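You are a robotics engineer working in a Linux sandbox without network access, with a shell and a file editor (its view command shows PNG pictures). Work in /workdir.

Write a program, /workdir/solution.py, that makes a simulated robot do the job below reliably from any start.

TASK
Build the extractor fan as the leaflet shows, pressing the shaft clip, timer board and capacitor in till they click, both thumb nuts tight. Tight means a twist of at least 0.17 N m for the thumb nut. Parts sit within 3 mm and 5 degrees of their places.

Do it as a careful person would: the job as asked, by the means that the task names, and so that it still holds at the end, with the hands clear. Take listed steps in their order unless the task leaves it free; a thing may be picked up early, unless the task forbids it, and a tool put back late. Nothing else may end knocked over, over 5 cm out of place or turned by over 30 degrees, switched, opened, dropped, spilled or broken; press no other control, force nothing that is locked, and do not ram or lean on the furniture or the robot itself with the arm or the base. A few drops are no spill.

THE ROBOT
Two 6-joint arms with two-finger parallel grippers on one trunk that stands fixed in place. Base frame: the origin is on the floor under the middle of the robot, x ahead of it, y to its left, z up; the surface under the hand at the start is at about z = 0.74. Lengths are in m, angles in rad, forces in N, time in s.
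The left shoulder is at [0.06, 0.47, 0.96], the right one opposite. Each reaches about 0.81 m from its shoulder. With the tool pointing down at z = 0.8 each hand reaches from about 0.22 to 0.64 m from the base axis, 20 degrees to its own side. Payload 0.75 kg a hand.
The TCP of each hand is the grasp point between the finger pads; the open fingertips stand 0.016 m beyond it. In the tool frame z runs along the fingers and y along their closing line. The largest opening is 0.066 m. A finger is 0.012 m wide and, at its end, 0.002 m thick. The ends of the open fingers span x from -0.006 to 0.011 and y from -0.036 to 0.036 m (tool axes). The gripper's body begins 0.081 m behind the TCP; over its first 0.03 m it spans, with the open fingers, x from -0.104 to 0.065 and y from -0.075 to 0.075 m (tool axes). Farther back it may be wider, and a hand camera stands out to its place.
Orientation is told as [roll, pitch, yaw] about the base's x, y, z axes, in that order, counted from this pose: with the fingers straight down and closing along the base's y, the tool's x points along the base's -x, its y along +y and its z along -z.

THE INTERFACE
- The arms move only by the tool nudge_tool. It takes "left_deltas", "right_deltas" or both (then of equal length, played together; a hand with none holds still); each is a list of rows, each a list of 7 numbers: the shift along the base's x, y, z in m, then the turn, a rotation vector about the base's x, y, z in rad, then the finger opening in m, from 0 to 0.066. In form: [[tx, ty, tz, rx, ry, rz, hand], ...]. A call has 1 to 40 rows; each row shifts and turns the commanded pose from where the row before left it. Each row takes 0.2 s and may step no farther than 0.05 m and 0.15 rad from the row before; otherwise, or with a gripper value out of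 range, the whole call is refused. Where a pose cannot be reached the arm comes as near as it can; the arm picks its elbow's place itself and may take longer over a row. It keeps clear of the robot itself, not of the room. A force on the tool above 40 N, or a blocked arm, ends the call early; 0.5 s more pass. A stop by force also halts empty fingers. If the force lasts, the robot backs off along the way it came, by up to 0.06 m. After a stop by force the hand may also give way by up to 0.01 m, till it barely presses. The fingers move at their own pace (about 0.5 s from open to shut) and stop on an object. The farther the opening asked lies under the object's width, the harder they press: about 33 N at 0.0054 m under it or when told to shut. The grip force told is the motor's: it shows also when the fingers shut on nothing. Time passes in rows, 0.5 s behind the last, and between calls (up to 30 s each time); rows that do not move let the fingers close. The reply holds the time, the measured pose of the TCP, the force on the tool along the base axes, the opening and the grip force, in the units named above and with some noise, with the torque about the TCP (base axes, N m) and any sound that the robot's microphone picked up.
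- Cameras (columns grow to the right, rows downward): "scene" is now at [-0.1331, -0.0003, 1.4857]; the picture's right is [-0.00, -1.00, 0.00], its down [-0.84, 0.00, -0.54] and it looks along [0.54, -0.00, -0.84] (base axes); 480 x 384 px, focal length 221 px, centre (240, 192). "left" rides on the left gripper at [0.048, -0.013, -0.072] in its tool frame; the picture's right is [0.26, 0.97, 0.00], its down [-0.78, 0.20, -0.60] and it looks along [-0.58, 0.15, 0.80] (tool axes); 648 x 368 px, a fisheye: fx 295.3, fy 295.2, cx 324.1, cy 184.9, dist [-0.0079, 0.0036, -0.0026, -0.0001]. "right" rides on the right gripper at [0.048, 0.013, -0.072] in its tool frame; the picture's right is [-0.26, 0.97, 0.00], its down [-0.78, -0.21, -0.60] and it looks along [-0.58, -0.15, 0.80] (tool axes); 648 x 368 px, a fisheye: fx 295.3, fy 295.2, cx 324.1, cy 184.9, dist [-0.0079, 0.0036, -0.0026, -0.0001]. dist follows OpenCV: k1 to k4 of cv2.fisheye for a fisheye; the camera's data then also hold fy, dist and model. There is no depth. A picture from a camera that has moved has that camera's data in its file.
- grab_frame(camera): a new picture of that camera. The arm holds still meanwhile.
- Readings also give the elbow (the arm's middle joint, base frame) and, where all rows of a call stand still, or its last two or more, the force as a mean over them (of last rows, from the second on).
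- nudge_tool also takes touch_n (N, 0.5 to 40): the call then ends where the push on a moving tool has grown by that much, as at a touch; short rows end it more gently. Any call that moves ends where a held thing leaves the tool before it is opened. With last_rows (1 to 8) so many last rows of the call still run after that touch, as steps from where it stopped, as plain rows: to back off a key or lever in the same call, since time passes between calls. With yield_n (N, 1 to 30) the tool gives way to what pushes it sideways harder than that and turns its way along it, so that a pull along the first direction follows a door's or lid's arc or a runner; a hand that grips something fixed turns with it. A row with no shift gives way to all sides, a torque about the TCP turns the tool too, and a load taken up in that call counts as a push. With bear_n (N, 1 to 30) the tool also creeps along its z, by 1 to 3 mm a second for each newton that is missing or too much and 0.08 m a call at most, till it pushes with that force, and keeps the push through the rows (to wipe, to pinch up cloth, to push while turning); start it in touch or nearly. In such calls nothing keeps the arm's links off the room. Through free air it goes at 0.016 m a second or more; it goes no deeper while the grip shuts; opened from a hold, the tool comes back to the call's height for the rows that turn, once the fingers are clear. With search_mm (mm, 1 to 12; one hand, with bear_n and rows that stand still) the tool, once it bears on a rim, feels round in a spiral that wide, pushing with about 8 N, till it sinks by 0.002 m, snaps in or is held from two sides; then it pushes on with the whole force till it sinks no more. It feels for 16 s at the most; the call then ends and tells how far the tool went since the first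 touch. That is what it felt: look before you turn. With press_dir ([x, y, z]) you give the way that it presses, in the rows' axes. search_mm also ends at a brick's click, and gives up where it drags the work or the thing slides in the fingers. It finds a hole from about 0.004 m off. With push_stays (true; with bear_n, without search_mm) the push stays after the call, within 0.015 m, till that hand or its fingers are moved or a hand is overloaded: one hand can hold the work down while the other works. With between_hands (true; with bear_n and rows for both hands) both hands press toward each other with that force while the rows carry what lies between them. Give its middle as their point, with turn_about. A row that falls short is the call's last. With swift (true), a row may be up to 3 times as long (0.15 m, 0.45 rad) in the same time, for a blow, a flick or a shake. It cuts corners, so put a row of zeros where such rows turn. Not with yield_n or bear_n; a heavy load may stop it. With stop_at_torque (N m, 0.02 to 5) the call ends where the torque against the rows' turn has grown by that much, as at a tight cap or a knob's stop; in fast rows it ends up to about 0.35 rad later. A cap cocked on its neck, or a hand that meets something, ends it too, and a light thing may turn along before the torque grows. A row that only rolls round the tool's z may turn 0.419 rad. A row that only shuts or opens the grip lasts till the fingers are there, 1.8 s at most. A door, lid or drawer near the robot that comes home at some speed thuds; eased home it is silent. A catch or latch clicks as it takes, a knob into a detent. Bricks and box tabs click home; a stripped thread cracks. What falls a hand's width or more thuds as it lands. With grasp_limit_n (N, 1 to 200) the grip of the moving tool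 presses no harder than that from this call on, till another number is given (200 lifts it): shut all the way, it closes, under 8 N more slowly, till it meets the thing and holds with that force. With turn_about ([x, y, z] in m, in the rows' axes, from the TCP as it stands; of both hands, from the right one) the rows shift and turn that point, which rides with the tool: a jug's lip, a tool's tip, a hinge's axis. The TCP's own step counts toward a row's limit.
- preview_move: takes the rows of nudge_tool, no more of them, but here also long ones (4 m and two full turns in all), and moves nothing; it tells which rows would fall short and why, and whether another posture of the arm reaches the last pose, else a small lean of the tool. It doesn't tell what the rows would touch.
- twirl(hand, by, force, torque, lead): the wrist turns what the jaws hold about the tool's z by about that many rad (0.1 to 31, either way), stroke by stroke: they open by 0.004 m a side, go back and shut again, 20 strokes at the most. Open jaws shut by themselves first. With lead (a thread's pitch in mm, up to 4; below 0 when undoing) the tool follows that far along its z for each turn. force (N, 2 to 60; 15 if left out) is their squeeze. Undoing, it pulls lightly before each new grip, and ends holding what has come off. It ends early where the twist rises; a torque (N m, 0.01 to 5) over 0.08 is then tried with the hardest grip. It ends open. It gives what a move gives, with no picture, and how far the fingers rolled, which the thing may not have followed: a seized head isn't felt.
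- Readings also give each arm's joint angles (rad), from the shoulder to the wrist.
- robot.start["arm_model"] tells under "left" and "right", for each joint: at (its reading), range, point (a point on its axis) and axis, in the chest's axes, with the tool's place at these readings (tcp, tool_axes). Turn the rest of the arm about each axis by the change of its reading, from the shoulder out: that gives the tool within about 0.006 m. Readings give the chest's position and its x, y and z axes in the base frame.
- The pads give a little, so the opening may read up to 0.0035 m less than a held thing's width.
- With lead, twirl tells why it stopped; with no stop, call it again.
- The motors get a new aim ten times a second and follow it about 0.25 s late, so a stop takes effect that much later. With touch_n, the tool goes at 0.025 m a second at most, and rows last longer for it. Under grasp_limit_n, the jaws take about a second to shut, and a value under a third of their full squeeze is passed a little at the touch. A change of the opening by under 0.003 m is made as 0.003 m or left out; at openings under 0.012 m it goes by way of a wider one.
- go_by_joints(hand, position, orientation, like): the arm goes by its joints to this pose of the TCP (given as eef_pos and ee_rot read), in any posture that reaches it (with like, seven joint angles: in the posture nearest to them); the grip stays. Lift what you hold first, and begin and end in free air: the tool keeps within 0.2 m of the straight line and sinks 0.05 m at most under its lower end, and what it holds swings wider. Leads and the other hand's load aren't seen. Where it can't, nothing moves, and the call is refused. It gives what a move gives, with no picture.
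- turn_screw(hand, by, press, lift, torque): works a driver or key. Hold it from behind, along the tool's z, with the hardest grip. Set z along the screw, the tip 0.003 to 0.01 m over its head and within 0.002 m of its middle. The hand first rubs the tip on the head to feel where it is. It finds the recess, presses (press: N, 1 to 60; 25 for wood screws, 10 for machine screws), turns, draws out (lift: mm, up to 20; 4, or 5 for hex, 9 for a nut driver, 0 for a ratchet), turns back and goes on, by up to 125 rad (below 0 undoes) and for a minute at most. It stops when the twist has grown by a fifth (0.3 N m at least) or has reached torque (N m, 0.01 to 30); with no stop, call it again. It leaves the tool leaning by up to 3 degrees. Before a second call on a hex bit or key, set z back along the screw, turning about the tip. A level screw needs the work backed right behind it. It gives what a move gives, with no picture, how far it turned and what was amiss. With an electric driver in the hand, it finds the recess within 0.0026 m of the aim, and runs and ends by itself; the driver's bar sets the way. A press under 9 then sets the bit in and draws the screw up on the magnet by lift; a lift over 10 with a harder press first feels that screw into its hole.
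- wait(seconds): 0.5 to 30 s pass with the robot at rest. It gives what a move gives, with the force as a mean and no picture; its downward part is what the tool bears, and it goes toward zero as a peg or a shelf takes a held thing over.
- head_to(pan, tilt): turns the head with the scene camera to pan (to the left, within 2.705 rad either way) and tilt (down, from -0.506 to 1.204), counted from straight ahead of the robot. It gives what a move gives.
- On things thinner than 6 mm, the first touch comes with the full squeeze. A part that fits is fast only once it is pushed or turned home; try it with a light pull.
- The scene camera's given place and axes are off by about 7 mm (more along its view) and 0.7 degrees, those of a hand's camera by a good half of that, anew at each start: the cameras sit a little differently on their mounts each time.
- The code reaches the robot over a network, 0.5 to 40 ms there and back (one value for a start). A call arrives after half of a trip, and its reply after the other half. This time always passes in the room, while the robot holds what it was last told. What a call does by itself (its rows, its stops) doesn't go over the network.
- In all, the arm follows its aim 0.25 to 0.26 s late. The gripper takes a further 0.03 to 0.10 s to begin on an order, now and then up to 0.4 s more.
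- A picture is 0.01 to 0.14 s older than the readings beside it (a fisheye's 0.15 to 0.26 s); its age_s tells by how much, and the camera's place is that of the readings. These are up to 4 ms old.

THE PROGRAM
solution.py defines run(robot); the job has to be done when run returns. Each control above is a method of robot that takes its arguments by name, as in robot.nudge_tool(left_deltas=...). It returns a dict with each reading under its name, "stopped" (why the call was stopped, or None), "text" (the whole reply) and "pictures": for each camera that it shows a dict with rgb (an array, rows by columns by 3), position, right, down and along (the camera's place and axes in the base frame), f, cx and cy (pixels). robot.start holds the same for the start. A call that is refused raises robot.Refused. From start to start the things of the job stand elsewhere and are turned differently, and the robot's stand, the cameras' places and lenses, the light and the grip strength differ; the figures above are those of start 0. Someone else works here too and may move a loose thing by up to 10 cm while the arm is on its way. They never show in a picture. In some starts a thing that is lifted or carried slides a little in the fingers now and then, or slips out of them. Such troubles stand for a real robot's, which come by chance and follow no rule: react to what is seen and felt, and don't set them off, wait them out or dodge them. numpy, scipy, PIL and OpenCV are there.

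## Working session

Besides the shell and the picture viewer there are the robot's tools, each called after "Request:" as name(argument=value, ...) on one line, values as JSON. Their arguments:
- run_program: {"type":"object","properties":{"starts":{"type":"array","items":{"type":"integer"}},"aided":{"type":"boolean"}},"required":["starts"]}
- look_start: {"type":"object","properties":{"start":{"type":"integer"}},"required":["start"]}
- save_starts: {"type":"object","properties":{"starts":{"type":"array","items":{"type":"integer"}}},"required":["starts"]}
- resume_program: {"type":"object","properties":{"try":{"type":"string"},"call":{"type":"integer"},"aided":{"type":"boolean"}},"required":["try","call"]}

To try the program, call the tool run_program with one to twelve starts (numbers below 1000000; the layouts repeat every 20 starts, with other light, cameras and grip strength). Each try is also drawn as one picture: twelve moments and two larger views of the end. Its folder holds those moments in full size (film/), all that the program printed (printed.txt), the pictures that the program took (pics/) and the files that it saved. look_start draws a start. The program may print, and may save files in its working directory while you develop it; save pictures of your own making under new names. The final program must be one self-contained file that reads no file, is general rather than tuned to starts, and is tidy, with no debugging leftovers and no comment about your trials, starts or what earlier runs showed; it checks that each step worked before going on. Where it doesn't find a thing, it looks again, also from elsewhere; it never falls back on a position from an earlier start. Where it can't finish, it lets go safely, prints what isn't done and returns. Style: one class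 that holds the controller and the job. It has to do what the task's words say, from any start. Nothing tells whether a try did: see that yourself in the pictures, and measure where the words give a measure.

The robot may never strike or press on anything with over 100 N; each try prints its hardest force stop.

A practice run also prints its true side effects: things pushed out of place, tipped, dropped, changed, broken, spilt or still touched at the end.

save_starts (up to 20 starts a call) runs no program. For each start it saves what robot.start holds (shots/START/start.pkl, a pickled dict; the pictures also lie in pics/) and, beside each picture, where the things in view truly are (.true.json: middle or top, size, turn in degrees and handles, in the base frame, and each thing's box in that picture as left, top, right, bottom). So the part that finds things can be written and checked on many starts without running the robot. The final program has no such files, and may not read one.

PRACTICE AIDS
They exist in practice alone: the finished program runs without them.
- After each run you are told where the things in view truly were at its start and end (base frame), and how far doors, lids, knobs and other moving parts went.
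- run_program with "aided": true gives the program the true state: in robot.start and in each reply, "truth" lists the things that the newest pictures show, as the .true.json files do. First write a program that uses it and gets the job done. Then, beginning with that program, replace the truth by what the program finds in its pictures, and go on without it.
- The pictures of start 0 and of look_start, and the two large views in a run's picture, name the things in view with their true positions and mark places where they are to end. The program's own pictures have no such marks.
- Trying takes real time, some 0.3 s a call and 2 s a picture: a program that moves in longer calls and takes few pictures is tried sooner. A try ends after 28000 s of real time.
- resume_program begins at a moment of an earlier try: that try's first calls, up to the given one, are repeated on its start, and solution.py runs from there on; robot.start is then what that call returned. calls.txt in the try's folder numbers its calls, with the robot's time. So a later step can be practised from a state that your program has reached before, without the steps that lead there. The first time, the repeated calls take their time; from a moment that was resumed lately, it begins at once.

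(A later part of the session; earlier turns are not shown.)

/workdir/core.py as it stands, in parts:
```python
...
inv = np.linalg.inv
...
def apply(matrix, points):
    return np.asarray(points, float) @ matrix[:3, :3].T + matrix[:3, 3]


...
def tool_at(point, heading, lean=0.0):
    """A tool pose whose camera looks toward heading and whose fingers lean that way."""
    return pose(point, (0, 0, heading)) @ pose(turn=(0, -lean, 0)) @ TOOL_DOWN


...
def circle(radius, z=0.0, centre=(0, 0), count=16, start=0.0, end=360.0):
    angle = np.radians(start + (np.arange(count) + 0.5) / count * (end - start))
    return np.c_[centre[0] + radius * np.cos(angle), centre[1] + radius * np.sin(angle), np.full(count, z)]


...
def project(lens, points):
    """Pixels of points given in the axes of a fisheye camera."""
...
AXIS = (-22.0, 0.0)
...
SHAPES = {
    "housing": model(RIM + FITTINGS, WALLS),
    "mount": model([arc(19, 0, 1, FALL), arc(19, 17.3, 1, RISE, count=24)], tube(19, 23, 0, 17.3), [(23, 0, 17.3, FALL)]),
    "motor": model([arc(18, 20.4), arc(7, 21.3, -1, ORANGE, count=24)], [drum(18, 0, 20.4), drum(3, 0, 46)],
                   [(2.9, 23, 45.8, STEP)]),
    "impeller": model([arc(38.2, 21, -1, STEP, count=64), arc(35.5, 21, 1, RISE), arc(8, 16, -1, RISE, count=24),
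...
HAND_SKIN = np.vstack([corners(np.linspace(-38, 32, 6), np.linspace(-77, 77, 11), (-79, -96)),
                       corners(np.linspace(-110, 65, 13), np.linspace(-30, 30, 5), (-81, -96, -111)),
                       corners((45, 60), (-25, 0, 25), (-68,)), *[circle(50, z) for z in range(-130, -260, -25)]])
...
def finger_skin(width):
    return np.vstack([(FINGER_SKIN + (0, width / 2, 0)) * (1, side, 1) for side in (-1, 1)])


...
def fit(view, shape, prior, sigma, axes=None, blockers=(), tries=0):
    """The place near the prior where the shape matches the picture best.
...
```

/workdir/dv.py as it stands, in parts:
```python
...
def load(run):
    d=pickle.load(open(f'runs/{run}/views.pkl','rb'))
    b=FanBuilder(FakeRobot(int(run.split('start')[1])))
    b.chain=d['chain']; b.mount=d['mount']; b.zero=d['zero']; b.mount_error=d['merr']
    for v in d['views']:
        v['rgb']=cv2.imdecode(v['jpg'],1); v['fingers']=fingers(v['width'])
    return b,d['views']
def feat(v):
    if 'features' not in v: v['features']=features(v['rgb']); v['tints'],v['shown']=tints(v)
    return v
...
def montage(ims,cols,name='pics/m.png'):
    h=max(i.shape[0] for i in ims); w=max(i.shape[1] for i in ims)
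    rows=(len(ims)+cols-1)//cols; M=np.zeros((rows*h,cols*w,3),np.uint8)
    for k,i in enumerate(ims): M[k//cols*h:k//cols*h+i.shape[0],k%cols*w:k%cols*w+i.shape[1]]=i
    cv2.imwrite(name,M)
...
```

View /workdir/pics/m.png

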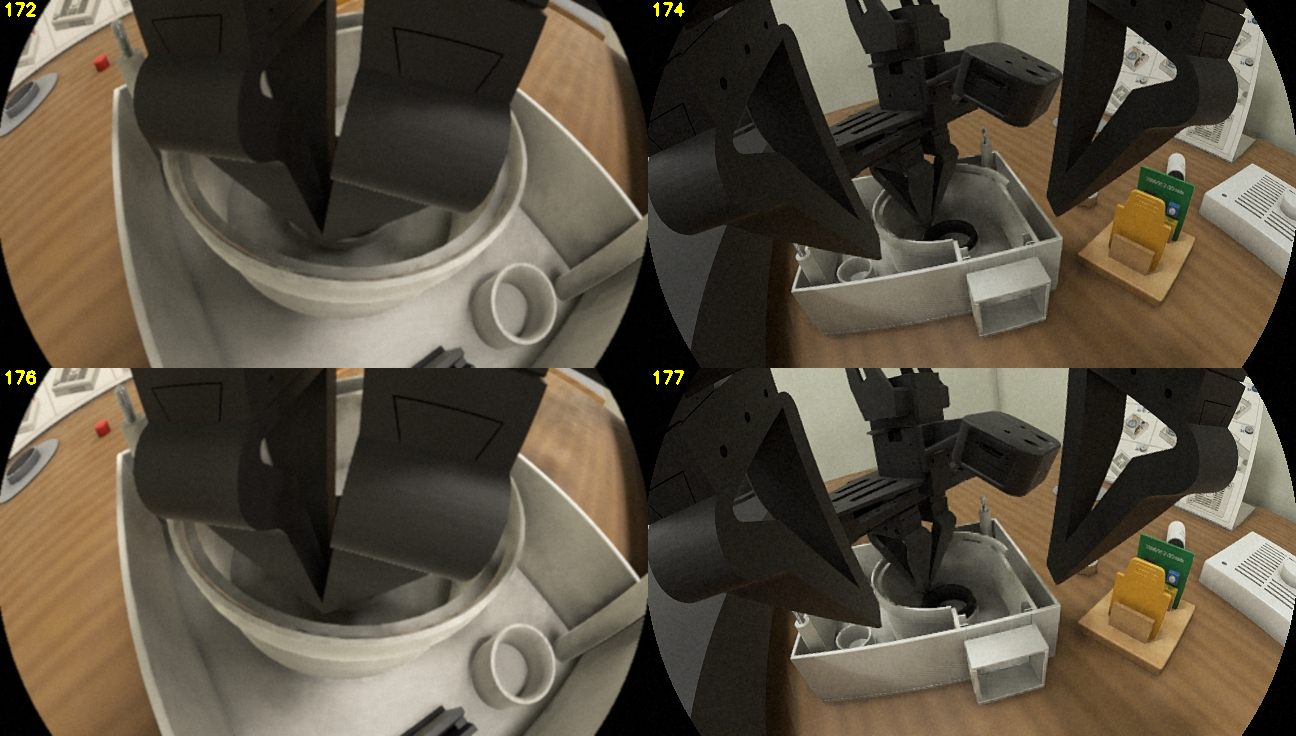

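```bash
cd /workdir && cat > t42.py <<'E'
from dv import *
b,V=load('023_start4'); ims=[]
for vl,vr in((V[0],V[1]),(V[2],V[3])):
    feat(vr); H=fit(vr,SHAPES['housing'],vr['where']['housing'],np.array([3,3,3,.5,.5,1.]),tries=600)['place']
    feat(vl); Hl=fit(vl,SHAPES['housing'],vl['where']['housing'],np.array([3,3,3,.5,.5,1.]),tries=600)['place']
    T=H@inv(Hl)@vl['tool']; print(apply(inv(H)@T,(2,0,16)))
    c=project(vr['lens'],apply(inv(vr['camera'])@H,(-12,0,25))); s=6
    im=cv2.resize(cv2.getRectSubPix((np.sqrt(vr['rgb'][...,::-1]/255)*255).astype(np.uint8),(100,80),tuple(map(float,c))),None,fx=s,fy=s,interpolation=cv2.INTER_CUBIC)
    for P,col in((apply(T,[(-3,0,16),(7,0,16),(-27,3,-36),(17,3,-36),(0,0,0)]),(0,0,255)),(apply(H,circle(23,21.3,AXIS,30)),(0,255,0))):
        for u in (project(vr['lens'],apply(inv(vr['camera']),P))-c+(50,40))*s: cv2.circle(im,(int(u[0]),int(u[1])),2,col,-1)
    ims.append(im[::-1,::-1])
montage(ims,2)
import re
for y,z,hd,lean,r in pickle.load(open('runs/023_start4/prev.pkl','rb')):
    m=re.search(r'\(row (\d+): ([^;]*)',r)
    if not m: print(y,z,round(hd,1),lean,'free'); continue
    x=330-5*(int(m[1])-4); T=tool_at((x,y,z),hd,lean); P=apply(T,np.vstack([finger_skin(20),HAND_SKIN]))
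    d=np.hypot((P[:,0]-183).clip(0),(P[:,2]-838).clip(0)); 
    print(f'({y} {z} {hd:.1f} {lean}: x{x} {m[2][:9]} d{d.min():.0f})',end=' ')
E
python3 t42.py
```

```text
[ -5.47 -16.43  15.69]
[ -3.35 -18.65  16.05]
(-150 785 0.0 0: x205 the arm w d0) (-150 785 0.0 0.4: x260 the arm w d0) (-150 785 0.8 0: x240 the arm w d13) (-150 785 0.8 0.4: x250 the arm w d0) (-150 785 1.6 0: x240 the arm w d21) (-150 785 1.6 0.4: x240 the arm w d7) (-150 785 2.4 0: x240 the arm w d7) (-150 785 2.4 0.4: x225 the arm w d9) (-150 785 3.1 0: x205 the arm w d0) (-150 785 3.1 0.4: x185 the arm w d0) (-150 785 4.7 0: x240 the arm w d21) (-150 785 4.7 0.4: x240 the arm w d7) (-150 785 5.5 0: x240 the arm w d13) (-150 785 5.5 0.4: x250 the arm w d0) (-150 810 0.0 0: x195 the arm w d0) (-150 810 0.0 0.4: x205 the arm w d0) (-150 810 0.8 0: x225 the arm w d8) (-150 810 0.8 0.4: x235 the arm w d3) (-150 810 1.6 0: x230 the arm w d17) (-150 810 1.6 0.4: x235 the arm w d17) (-150 810 2.4 0: x230 the arm w d9) (-150 810 2.4 0.4: x220 the arm w d10) (-150 810 3.1 0: x195 the arm w d0) (-150 810 3.1 0.4: x185 the arm w d0) (-150 810 4.7 0: x230 the arm w d17) (-150 810 4.7 0.4: x235 the arm w d17) (-150 810 5.5 0: x225 the arm w d8) (-150 810 5.5 0.4: x240 the arm w d6) (-150 835 0.0 0: x190 the arm w d0) (-150 835 0.0 0.4: x190 the arm w d0) (-150 835 0.8 0: x215 the arm w d9) (-150 835 0.8 0.4: x215 the arm w d4) (-150 835 1.6 0: x220 the arm w d16) (-150 835 1.6 0.4: x220 the arm w d14) (-150 835 2.4 0: x215 the arm w d8) (-150 835 2.4 0.4: x210 the arm w d7) (-150 835 3.1 0: x185 the arm w d0) (-150 835 3.1 0.4: x190 the arm w d0) (-150 835 4.7 0: x220 the arm w d16) (-150 835 4.7 0.4: x220 the arm w d14) (-150 835 5.5 0: x215 the arm w d9) (-150 835 5.5 0.4: x220 the arm w d7) (50 785 0.0 0: x345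 the arm i d101) (50 785 0.0 0.4: x345 the arm i d64) (50 785 0.8 0: x345 the arm i d89) (50 785 0.8 0.4: x345 the arm i d65) (50 785 1.6 0: x345 the arm i d89) (50 785 1.6 0.4: x345 the arm i d85) (50 785 2.4 0: x345 the arm i d69) (50 785 2.4 0.4: x345 the arm i d110) (50 785 3.1 0: x345 the arm i d59) (50 785 3.1 0.4: x345 the arm i d113) (50 785 3.9 0: x345 the arm i d69) (50 785 3.9 0.4: x345 the arm i d110) (50 785 4.7 0: x345 the arm i d89) (50 785 4.7 0.4: x345 the arm i d85) (50 785 5.5 0: x345 the arm i d89) (50 785 5.5 0.4: x345 the arm i d65) (50 810 0.0 0: x345 the arm i d110) (50 810 0.0 0.4: x345 the arm i d74) (50 810 0.8 0: x345 the arm i d99) (50 810 0.8 0.4: x345 the arm i d73) (50 810 1.6 0: x345 the arm i d99) (50 810 1.6 0.4: x345 the arm i d91) (50 810 2.4 0: x345 the arm i d82) (50 810 2.4 0.4: x345 the arm i d120) (50 810 3.1 0: x345 the arm i d74) (50 810 3.1 0.4: x345 the arm i d128) (50 810 3.9 0: x345 the arm i d82) (50 810 3.9 0.4: x345 the arm i d120) (50 810 4.7 0: x345 the arm i d99) (50 810 4.7 0.4: x345 the arm i d91) (50 810 5.5 0: x345 the arm i d99) (50 810 5.5 0.4: x345 the arm i d73) (50 835 0.0 0: x345 the arm i d121) (50 835 0.0 0.4: x345 the arm i d84) (50 835 0.8 0: x345 the arm i d114) (50 835 0.8 0.4: x345 the arm i d87) (50 835 1.6 0: x345 the arm i d114) (50 835 1.6 0.4: x345 the arm i d103) (50 835 2.4 0: x345 the arm i d100) (50 835 2.4 0.4: x345 the arm i d134) (50 835 3.1 0: x345 the arm i d94) (50 835 3.1 0.4: x345 the arm i d147) (50 835 3.9 0: x345 the arm i d100) (50 835 3.9 0.4: x345 the arm i d134) (50 835 4.7 0: x345 the arm i d114) (50 835 4.7 0.4: x345 the arm i d103) (50 835 5.5 0: x345 the arm i d114) (50 835 5.5 0.4: x345 the arm i d87) 
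```

View /workdir/pics/m.png

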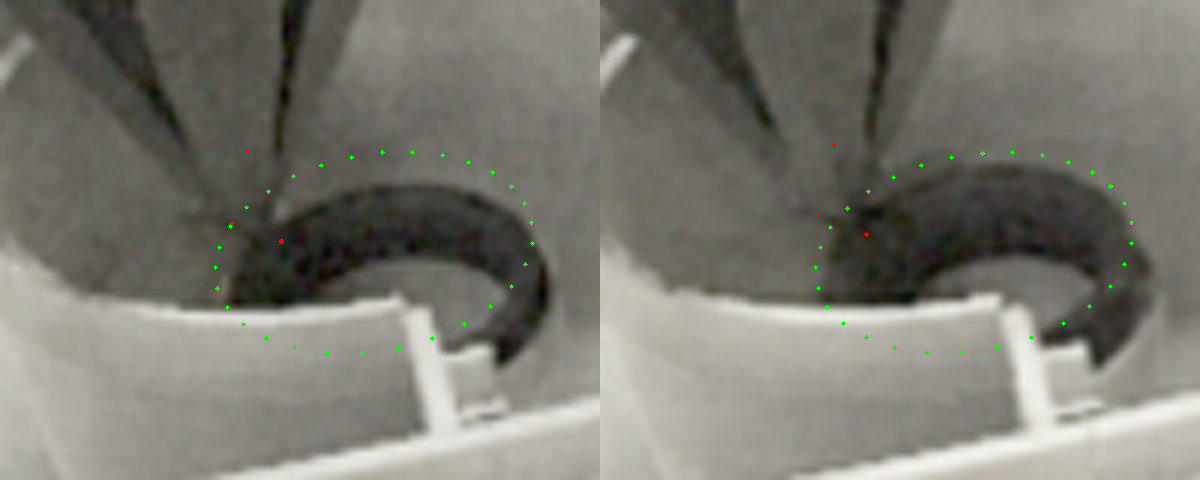

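```bash
cd /workdir && ls && wc -l src/*.py && cat src/a_geom.py src/b_shapes.py
```

```text
build.py
cal12.pkl
cal16.pkl
cal17.pkl
cams1.pkl
cams2.pkl
core.py
dev
ds.py
dv.py
ed.py
hfit.py
lay.py
layouts.pkl
lib0.py
pfit.py
pics
runs
shots
show.py
sm.py
solution.py
src
src_old1
st.sh
start0
t1.py
t10.py
t11.py
t12.py
t13.py
t14.py
t15.py
t16.py
t17.py
t18.py
t19.py
t2.py
t20.py
t21.py
t22.py
t23.py
t24.py
t25.py
t26.py
t27.py
t28.py
t29.py
t3.py
t30.py
t31.py
t32.py
t33.py
t34.py
t35.py
t36.py
t4.py
t40.py
t41.py
t42.py
t5.py
t6.py
t7.py
t8.py
t9.py
trk0.py
truth.py
tv.py
vis0.py
  226 src/a_geom.py
  172 src/b_shapes.py
  183 src/c_fit.py
  136 src/cc_parts.py
  274 src/d_robot.py
  157 src/dd_survey.py
  152 src/de_plan.py
  182 src/e_handle.py
  207 src/f_job.py
 1689 total
"""Builds the extractor fan. All lengths are in mm and all poses are 4x4 matrices in the base frame."""
from functools import cache

import cv2
import numpy as np
from scipy.optimize import least_squares
from scipy.sparse.csgraph import dijkstra
from scipy.spatial import ConvexHull
from scipy.spatial.transform import Rotation

TABLE = 740.0
HANDS = ("left", "right")
OTHER = {"left": "right", "right": "left"}
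SHOULDER = {"left": np.array([60.0, 470.0]), "right": np.array([60.0, -470.0])}
SHOULDER_HEIGHT, UPPER_ARM, ELBOW_OFFSET, FOREARM, HAND_LENGTH, REACH = 960.0, 305.8, 0.196, 300.0, 199.8, 598.0
TOOL_DOWN = np.diag([-1.0, 1.0, -1.0, 1.0])
JOINTS = [0, 1, 3, 4, 5, 6]
STIFFNESS = np.array([200.0, 200.0, 260.0, 55.0, 55.0, 55.0]) * 1000
OPEN = 66.0
TIP = 16.0
inv = np.linalg.inv
norm = np.linalg.norm


# ---------------------------------------------------------------- geometry

def pose(shift=(0, 0, 0), turn=(0, 0, 0)):
    """The pose that turns by a rotation vector and then shifts."""
    matrix = np.eye(4)
    matrix[:3, :3] = cv2.Rodrigues(np.array(turn, float))[0]
    matrix[:3, 3] = shift
    return matrix


def flat(x, y, yaw=0.0, z=TABLE):
    return pose((x, y, z), (0, 0, yaw))


def raised(matrix, height):
    return pose((0, 0, height)) @ matrix


def turn_of(matrix):
    return Rotation.from_matrix(matrix[:3, :3]).as_rotvec()


def twist_of(matrix):
    return np.r_[matrix[:3, 3], turn_of(matrix)]


def yaw_of(matrix):
    return np.arctan2(matrix[1, 0], matrix[0, 0])


def tilt_of(matrix):
    return np.arccos(np.clip(matrix[2, 2], -1, 1))


def apply(matrix, points):
    return np.asarray(points, float) @ matrix[:3, :3].T + matrix[:3, 3]


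def wrap(angle):
    return (angle + np.pi) % (2 * np.pi) - np.pi


def between(first, second, share):
    """The pose a share of the way from the first to the second."""
    matrix = pose(turn=share * turn_of(second @ inv(first))) @ first
    matrix[:3, 3] = first[:3, 3] + share * (second[:3, 3] - first[:3, 3])
    return matrix


def straight(start, end, pace):
    """Poses along a straight line, no more than pace apart."""
    count = int(max(norm(end[:3, 3] - start[:3, 3]) / pace, norm(turn_of(end @ inv(start))) / 0.1)) + 1
    return [between(start, end, (i + 1) / count) for i in range(count)]


def lean_of(tool):
    return np.arccos(np.clip(-tool[..., 2, 2], -1, 1))


def heading_of(tool):
    return np.arctan2(-tool[0, 1], tool[1, 1])


def tool_at(point, heading, lean=0.0):
    """A tool pose whose camera looks toward heading and whose fingers lean that way."""
    return pose(point, (0, 0, heading)) @ pose(turn=(0, -lean, 0)) @ TOOL_DOWN


def bearing(hand, point):
    away = np.asarray(point)[:2] - SHOULDER[hand]
    return np.arctan2(away[1], away[0])


def span(hand, point):
    return norm(np.asarray(point)[:2] - SHOULDER[hand])


def upright(hand, point, spin):
    return tool_at(point, bearing(hand, point) + spin)


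def postures(hand, tools):
    """The elbow-up joint angles for many tool poses, and how far the wrist is then from the shoulder."""
    side = 1 if hand == "left" else -1
    x, y, z = (tools[:, :3, 3] - HAND_LENGTH * tools[:, :3, 2] - np.r_[SHOULDER[hand], SHOULDER_HEIGHT]).T
    swing, slope, far = np.arctan2(y, x), np.arctan2(np.hypot(x, y), z), norm([x, y, z], axis=0)
    upper, lower = (np.arccos(np.clip((a * a + far * far - b * b) / (2 * a * far), -1, 1))
                    for a, b in ((UPPER_ARM, FOREARM), (FOREARM, UPPER_ARM)))
    forearm = Rotation.from_euler("ZY", np.c_[swing, slope + lower]).as_matrix()
    wrist = forearm.transpose(0, 2, 1) @ tools[:, :3, :3]
    return np.c_[-side * swing, slope - upper - ELBOW_OFFSET, upper + lower + ELBOW_OFFSET,
                 -side * np.arctan2(wrist[:, 1, 2], wrist[:, 0, 2]), np.arccos(wrist[:, 2, 2].clip(-1, 1)),
                 -side * np.arctan2(wrist[:, 2, 1], -wrist[:, 2, 0])], far


def strain(hand, tools):
    """How awkward tool poses are for an arm; infinite where it can't take them safely."""
    joints, far = postures(hand, tools)
    swing, shoulder, elbow, roll, pitch, spin = joints.T
    fine = (far < REACH) & (np.abs(swing) < 1.9) & (shoulder > -0.7) & (shoulder < 1.19) & (elbow < 2.6) \
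        & (np.abs(roll) < 1.3) & (pitch > 0.15) & (pitch < 2.08) & (np.abs(spin) < 2.9)
    cost = ((far - 570).clip(0) / 28) ** 2 + 0.03 * spin ** 2 + 2 * (np.abs(spin) - 2.4).clip(0) + 0.3 * roll ** 2 \
        + 2 * (0.6 - pitch).clip(0) + 10 * (shoulder - 1.12).clip(0)
    return np.where(fine, cost, np.inf)


def effort(hand, tools):
    """The strain at tool poses and on the way up from them."""
    every = tools.reshape(-1, 4, 4)
    return ((strain(hand, every) + strain(hand, raised(every, 45))) / 2).reshape(tools.shape[:-2])


def within_reach(hand, tool):
    """The pose, drawn toward the shoulder if the arm is too short for it."""
    away = tool[:3, 3] - HAND_LENGTH * tool[:3, 2] - np.r_[SHOULDER[hand], SHOULDER_HEIGHT]
    excess = norm(away[:2]) - np.sqrt((REACH - 1) ** 2 - away[2] ** 2)
    return pose(np.r_[-max(excess, 0) * away[:2] / norm(away[:2]), 0]) @ tool


def circle(radius, z=0.0, centre=(0, 0), count=16, start=0.0, end=360.0):
    angle = np.radians(start + (np.arange(count) + 0.5) / count * (end - start))
    return np.c_[centre[0] + radius * np.cos(angle), centre[1] + radius * np.sin(angle), np.full(count, z)]


def corners(xs, ys, zs):
    return np.array([(x, y, z) for x in xs for y in ys for z in zs], float)


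def solid(*points):
    """The convex hull of the points: its bounding planes and its corners."""
    hull = ConvexHull(np.vstack(points))
    return np.unique(np.round(hull.equations, 5), axis=0), hull.points[hull.vertices]


def box(xs, ys, zs):
    return solid(corners(xs, ys, zs))


def drum(radius, low, high, centre=(0, 0)):
    return solid(circle(radius, low, centre, 20), circle(radius, high, centre, 20))


def tube(inner, outer, low, high, centre=(0, 0), start=0, end=360):
    return [solid(*[circle(r, z, centre, 2, a - 7.5, a + 22.5) for r in (inner, outer) for z in (low, high)])
            for a in range(start, end, 15)]


def hidden(points, eye, solids, margin=-0.4):
    """Which points have one of the solids between them and the eye."""
    covered = np.zeros(len(points), bool)
    for planes, _ in solids:
        here = points @ planes[:, :3].T + planes[:, 3] - margin
        slope = (eye - points) @ planes[:, :3].T + 1e-9
        cross = -here / slope
        enter = np.where(slope < 0, cross, 0).max(1).clip(0)
        leave = np.where(slope > 0, cross, 1).min(1).clip(None, 1)
        covered |= enter < leave
    return covered


# ---------------------------------------------------------------- pictures

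def project(lens, points):
    """Pixels of points given in the axes of a fisheye camera."""
    fx, fy, cx, cy, k1, k2, k3, k4 = lens
    radius = np.hypot(points[..., 0], points[..., 1]) + 1e-9
    angle = np.arctan2(radius, points[..., 2])
    square = angle * angle
    scale = angle * (1 + square * (k1 + square * (k2 + square * (k3 + square * k4)))) / radius
    return np.stack([fx * scale * points[..., 0] + cx, fy * scale * points[..., 1] + cy], -1)


def rays(lens, pixels):
    fx, fy, cx, cy, k1, k2, k3, k4 = lens
    x, y = (pixels[..., 0] - cx) / fx, (pixels[..., 1] - cy) / fy
    bent = angle = np.hypot(x, y) + 1e-9
    for _ in range(4):
        square = angle * angle
        angle = bent / (1 + square * (k1 + square * (k2 + square * (k3 + square * k4))))
    return np.stack([np.sin(angle) * x / bent, np.sin(angle) * y / bent, np.cos(angle)], -1)


def sample(image, pixels):
    count = pixels.size // 2
    grid = np.zeros((count + -count % 1024, 2), np.float32)
    grid[:count] = pixels.reshape(-1, 2)
    values = cv2.remap(image, grid.reshape(-1, 1024, 2), None, cv2.INTER_LINEAR, borderMode=cv2.BORDER_REPLICATE)
    return values.reshape((-1,) + image.shape[2:])[:count].reshape(pixels.shape[:-1] + image.shape[2:])


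def in_frame(lens, pixels, border=4):
    u, v = pixels[..., 0], pixels[..., 1]
    inside = (u > border) & (u < 647 - border) & (v > border) & (v < 367 - border)
    return inside & (np.hypot(u - lens[2], v - lens[3]) < 316 - border)


def features(rgb):
    """Brightness and two colour contrasts; edges are looked for in these."""
    red, green, blue = cv2.split(np.sqrt(rgb.astype(np.float32) + 6) * 22)
    colour = cv2.GaussianBlur(cv2.merge([red - blue, green - (red + blue) / 2]), (0, 0), 0.7)
    return np.dstack([(red + green + blue) / 3, colour * 1.2])


# ---------------------------------------------------------------- models of the parts
# An edge is a row: point, tangent, a vector across it, kind. A BAR is a bright strip and a SLOT a dark one,
# that vector being the half width. A STEP is a change of any sort. The other kinds tell how the picture
# changes along the vector: it gets brighter, darker, or takes on a colour.
BAR, SLOT, STEP, RISE, FALL, RED, GREEN, BLUE, ORANGE = range(9)
CONTRAST = np.array([(1, 0, 0), (-1, 0, 0), (0, 0, 0), (1, 0, 0), (-1, 0, 0),
                     (0, 0.3, -1), (0, -0.3, 1), (0, -1, 0), (0, 1, 0.5)])
UP = np.array([0.0, 0.0, 1.0])


def line(start, end, across=UP, kind=STEP, pitch=3.0):
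    start, end = np.array(start, float), np.array(end, float)
    count = max(2, int(norm(end - start) / pitch))
    points = start + np.outer((np.arange(count) + 0.5) / count, end - start)
    return np.c_[points, np.tile(np.r_[(end - start) / norm(end - start), across, kind], (count, 1))]


def arc(radius, z, across=-1.0, kind=STEP, centre=(0, 0), count=48, start=0, end=360):
    out = circle(1, 0, (0, 0), count, start, end)
    points = circle(radius, z, centre, count, start, end)
    return np.c_[points, -out[:, 1], out[:, 0], out[:, 2], out * across, np.full(count, kind)]


def frame(x, y, z, across=-1.0, kind=STEP, pitch=3.0):
    return np.vstack([line((3 - x, s * y, z), (x - 3, s * y, z), (0, s * across, 0), kind, pitch) for s in (-1, 1)]
                     + [line((s * x, 3 - y, z), (s * x, y - 3, z), (s * across, 0, 0), kind, pitch) for s in (-1, 1)])


def creases(edges, face):
    """Edges between a face and the side that their vector points away from; they count where they are an outline."""
    return np.c_[edges, np.tile(face, (len(edges), 1))]


def plate(border, face, kind, pitch=1.5):
    """The creases of a flat plate; face is half its thickness and the border runs clockwise about it."""
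    face, rows = np.array(face, float), []
    for start, end in border:
        inward = np.cross(np.subtract(end, start), face)
        for side in (-face, face):
            rows.append(creases(line(start + side, end + side, inward / norm(inward), kind, pitch), side / norm(side)))
    return np.vstack(rows)


def model(edges=(), solids=(), drums=(), outlines=()):
    """A shape: its edges, what hides them, upright drums (radius, low, high, kind) and creases."""
    outlines = list(outlines)
    for radius, low, high, kind in drums:
        count = int(np.clip(4 * radius, 12, 64))
        outlines += [creases(arc(radius, z, -1, kind, count=count), face) for z, face in ((low, -UP), (high, UP))]
    return {"edges": np.vstack([np.zeros((0, 10)), *edges]), "solids": list(solids), "drums": list(drums),
            "creases": np.vstack([np.zeros((0, 13)), *outlines])}


def outline(shape, eye):
    """The edges of a shape together with its outline as it looks from the eye."""
    rows = shape["creases"].copy()
    sight = eye - rows[:, :3]
    rim = ((sight * rows[:, 6:9]).sum(1) < 0) != ((sight * rows[:, 10:]).sum(1) > 0)
    rows[:, 6:9] -= rows[:, 10:]
    edges = [shape["edges"], rows[rim, :10]]
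    for radius, low, high, kind in shape["drums"]:
        if norm(eye[:2]) > 1.1 * radius:
            for side in (-1, 1):
                angle = np.arctan2(eye[1], eye[0]) + side * np.arccos(radius / norm(eye[:2]))
                out = np.array([np.cos(angle), np.sin(angle), 0])
                edges.append(line(radius * out + (low + 1) * UP, radius * out + (high - 1) * UP, -out, kind, 1.5))
    return np.vstack(edges)


AXIS = (-22.0, 0.0)
SOCKET = (60.0, 26.0)
STUDS = ((75.0, 60.0), (-75.0, -60.0))

RIM = [frame(88.75, 73.75, 52, 1.25, BAR), arc(55.7, 56.3, 1.1, BAR, AXIS, 80, -178, 88),
       line((-74.3, 3, 50.3), (-74.3, 70, 50.3), (1.25, 0, 0), BAR),
       line((-23.5, 60, 50.3), (-23.5, 70, 50.3), (1.25, 0, 0), BAR),
       line((-69, 98.1, 43.3), (-28, 98.1, 43.3), (0, -1, 0), RISE),
       line((-72, 78, 43.3), (-72, 95, 43.3), (1, 0, 0), RISE),
       line((-25.1, 78, 43.3), (-25.1, 95, 43.3), (-1, 0, 0), RISE),
       *[arc(5.5, 69.6, -1, RISE, stud, 12) for stud in STUDS]]
FITTINGS = [arc(51.5, 51, 1.5, BAR, AXIS, 40, -178, 88), arc(25, 11.4, 1.1, BAR, AXIS, 40),
            arc(14.7, 20.3, 1, BAR, SOCKET, 24), line((65.6, -8, 18.8), (65.6, -58, 18.8), (1, 0, 0), RISE),
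            line((52, -8, 5), (52, -58, 5), (-1, 0, 0), RISE), line((54, -4.1, 18.8), (65, -4.1, 18.8), (0, 1, 0), RISE)]
WALLS = [*[box((-90, 90), (s * 72.5, s * 75), (0, 52)) for s in (-1, 1)],
         *[box((s * 87.5, s * 90), (-75, 75), (0, 52)) for s in (-1, 1)],
         *tube(53.7, 57, 0, 56.3, AXIS, -180, 90), *tube(50.5, 54, 0, 50.5, AXIS, -180, 90),
         box((-75.6, -73), (0, 73), (0, 50.3)), box((-24.8, -22.2), (52, 73), (0, 50.3)),
         *[drum(5.5, 0, 69.6, stud) for stud in STUDS], *[drum(3, 69, 84, stud) for stud in STUDS],
         box((-72, -25), (75, 98), (0, 43.3)), box((-90, 90), (-75, 75), (0, 4))]
SLOTS = [(a, b, 9.5 * row) for a, b in ((-62, -24.3), (-20, 20), (24.3, 62)) for row in range(-6, 7)
         if a != -20 or abs(row) > 2]
FLAP_BORDER = [((22.7, 0, 2), (22.7, 0, 44)), ((22.7, 0, 44.5), (17.5, 0, 44.5)), ((15.7, 0, 46), (13.4, 0, 58)),
               ((9, 0, 62), (-9, 0, 62)), ((-13.4, 0, 58), (-15.7, 0, 46)), ((-17.5, 0, 44.5), (-22.7, 0, 44.5)),
               ((-22.7, 0, 44), (-22.7, 0, 2))]
BOARD_BORDER = [((0, -25, 1), (0, -25, 58)), ((0, -25, 58), (0, 25, 58)), ((0, 25, 58), (0, 25, 1))]

SHAPES = {
    "housing": model(RIM + FITTINGS, WALLS),
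    "mount": model([arc(19, 0, 1, FALL), arc(19, 17.3, 1, RISE, count=24)], tube(19, 23, 0, 17.3), [(23, 0, 17.3, FALL)]),
    "motor": model([arc(18, 20.4), arc(7, 21.3, -1, ORANGE, count=24)], [drum(18, 0, 20.4), drum(3, 0, 46)],
                   [(2.9, 23, 45.8, STEP)]),
    "impeller": model([arc(38.2, 21, -1, STEP, count=64), arc(35.5, 21, 1, RISE), arc(8, 16, -1, RISE, count=24),
                       arc(3.1, 16, 1, RISE, count=12)], [drum(8, 0, 16), *tube(31, 37, 0, 20), drum(38, 0, 2)],
                      [(38.2, 0, 21, BLUE)]),
    "clip": model([], [drum(7.4, 0, 12)], [(7.4, 0, 11.7, RED)]),
    "capacitor": model([arc(11, 54, 1, RISE, count=32)], [drum(12.5, 0, 54)], [(12.7, 0, 54, STEP)]),
    "ring": model([arc(53.2, 2.4, count=64), arc(24.95, 14, 1.2, BAR), arc(23.75, 0)],
                  [*tube(23.8, 26.1, 0, 14), *tube(24, 53, 0, 2.4)]),
    "filter": model([arc(26.5, 14, -1, RISE, count=64)], [drum(29, 0, 14)], [(29, 0, 14, FALL)]),
    "nut": model([arc(12.2, 14, -1, RISE), arc(2.4, 14, 1, RISE, count=12)], [drum(12, 0, 14)]),
    "flap": model([], [box((-22.7, 22.7), (-1.5, 1.5), (0, 44.5)), box((-13, 13), (-1.5, 1.5), (0, 62))],
                  outlines=[plate(FLAP_BORDER, (0, 1.5, 0), ORANGE)]),
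    "board": model([], [box((-0.8, 0.8), (-25, 25), (0, 58)), box((0, 12), (-21, -3), (18, 30)),
                        box((0, 8), (4, 20), (18, 36))], outlines=[plate(BOARD_BORDER, (0.8, 0, 0), GREEN)]),
    "cover": model([frame(92.8, 77.8, 26.3, -1, RISE, 4), *[arc(2.8, 26.3, 1, RISE, stud, 10) for stud in STUDS],
                    *[line((a + 2, y, 26.3), (b - 2, y, 26.3), (0, 1.8, 0), SLOT, 8) for a, b, y in SLOTS],
                    *[line((x, y - 1, 26.3), (x, y + 1, 26.3), (side, 0, 0), RISE)
                      for a, b, y in SLOTS for x, side in ((a, -1), (b, 1))]],
                   [box((-93, 93), (-78, 78), (0, 26.3)), drum(17.2, 0, 41)]),
    "holder": model([frame(40, 45, 10)], [box((-40, 40), (-45, 45), (0, 10)), box((-19, 19), (-30, -15), (0, 24)),
                                          box((-19, 19), (15, 32), (0, 24))]),
}

FINGER = [np.vstack([corners((-3, 7), (0, 1.5), (16,)), corners((-27, 17), (3, 22), (-36,))]),
          np.vstack([corners((-27, 17), (3, 22), (-33,)), corners((-35, 26), (4, 25), (-44, -70))])]


FINGER_SKIN = np.array([(x, y, z) for z in range(16, -72, -4) for y in np.linspace(0, min(2.5 + 0.37 * (16 - z), 26), 3)
                        for x in np.linspace(max(-4 - 0.45 * (16 - z), -36), min(8 + 0.25 * (16 - z), 27), 5)])
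HAND_SKIN = np.vstack([corners(np.linspace(-38, 32, 6), np.linspace(-77, 77, 11), (-79, -96)),
                       corners(np.linspace(-110, 65, 13), np.linspace(-30, 30, 5), (-81, -96, -111)),
                       corners((45, 60), (-25, 0, 25), (-68,)), *[circle(50, z) for z in range(-130, -260, -25)]])


def fingers(width):
    return [solid((piece + (0, width / 2, 0)) * (1, side, 1)) for piece in FINGER for side in (-1, 1)]


def finger_skin(width):
    return np.vstack([(FINGER_SKIN + (0, width / 2, 0)) * (1, side, 1) for side in (-1, 1)])


# ---------------------------------------------------------------- the room as a map of heights

CELL = 2.0


def relief(things):
    """Heights over a grid on the table, from pairs of a place and solids."""
    heights = np.full((1000, 500), TABLE, np.float32)
    for points in sorted((apply(place, s[1]) for place, solids in things for s in solids), key=lambda p: p[:, 2].max()):
        cells = np.round((points[:, :2] + (0, 1000)) / CELL * 16).astype(np.int32)
        cv2.fillConvexPoly(heights, cv2.convexHull(cells), float(points[:, 2].max()), shift=4)
    return heights


def widened(heights, margin):
    size = 2 * int(round(margin / CELL)) + 1
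    return cv2.dilate(heights, cv2.getStructuringElement(cv2.MORPH_ELLIPSE if size < 12 else cv2.MORPH_RECT, (size, size)))


def margins(heights):
    """The map widened for the fingers (tightly and roomily) and for the rest of the hand."""
    return [widened(heights, margin) for margin in (2, 6, 8)]


def headroom(heights, points):
    """How far the lowest of the points is above the map."""
    cells = np.round((points[..., :2] + (0, 1000)) / CELL).astype(int)
    return (points[..., 2] - heights[cells[..., 1].clip(0, 999), cells[..., 0].clip(0, 499)]).min(-1)
```

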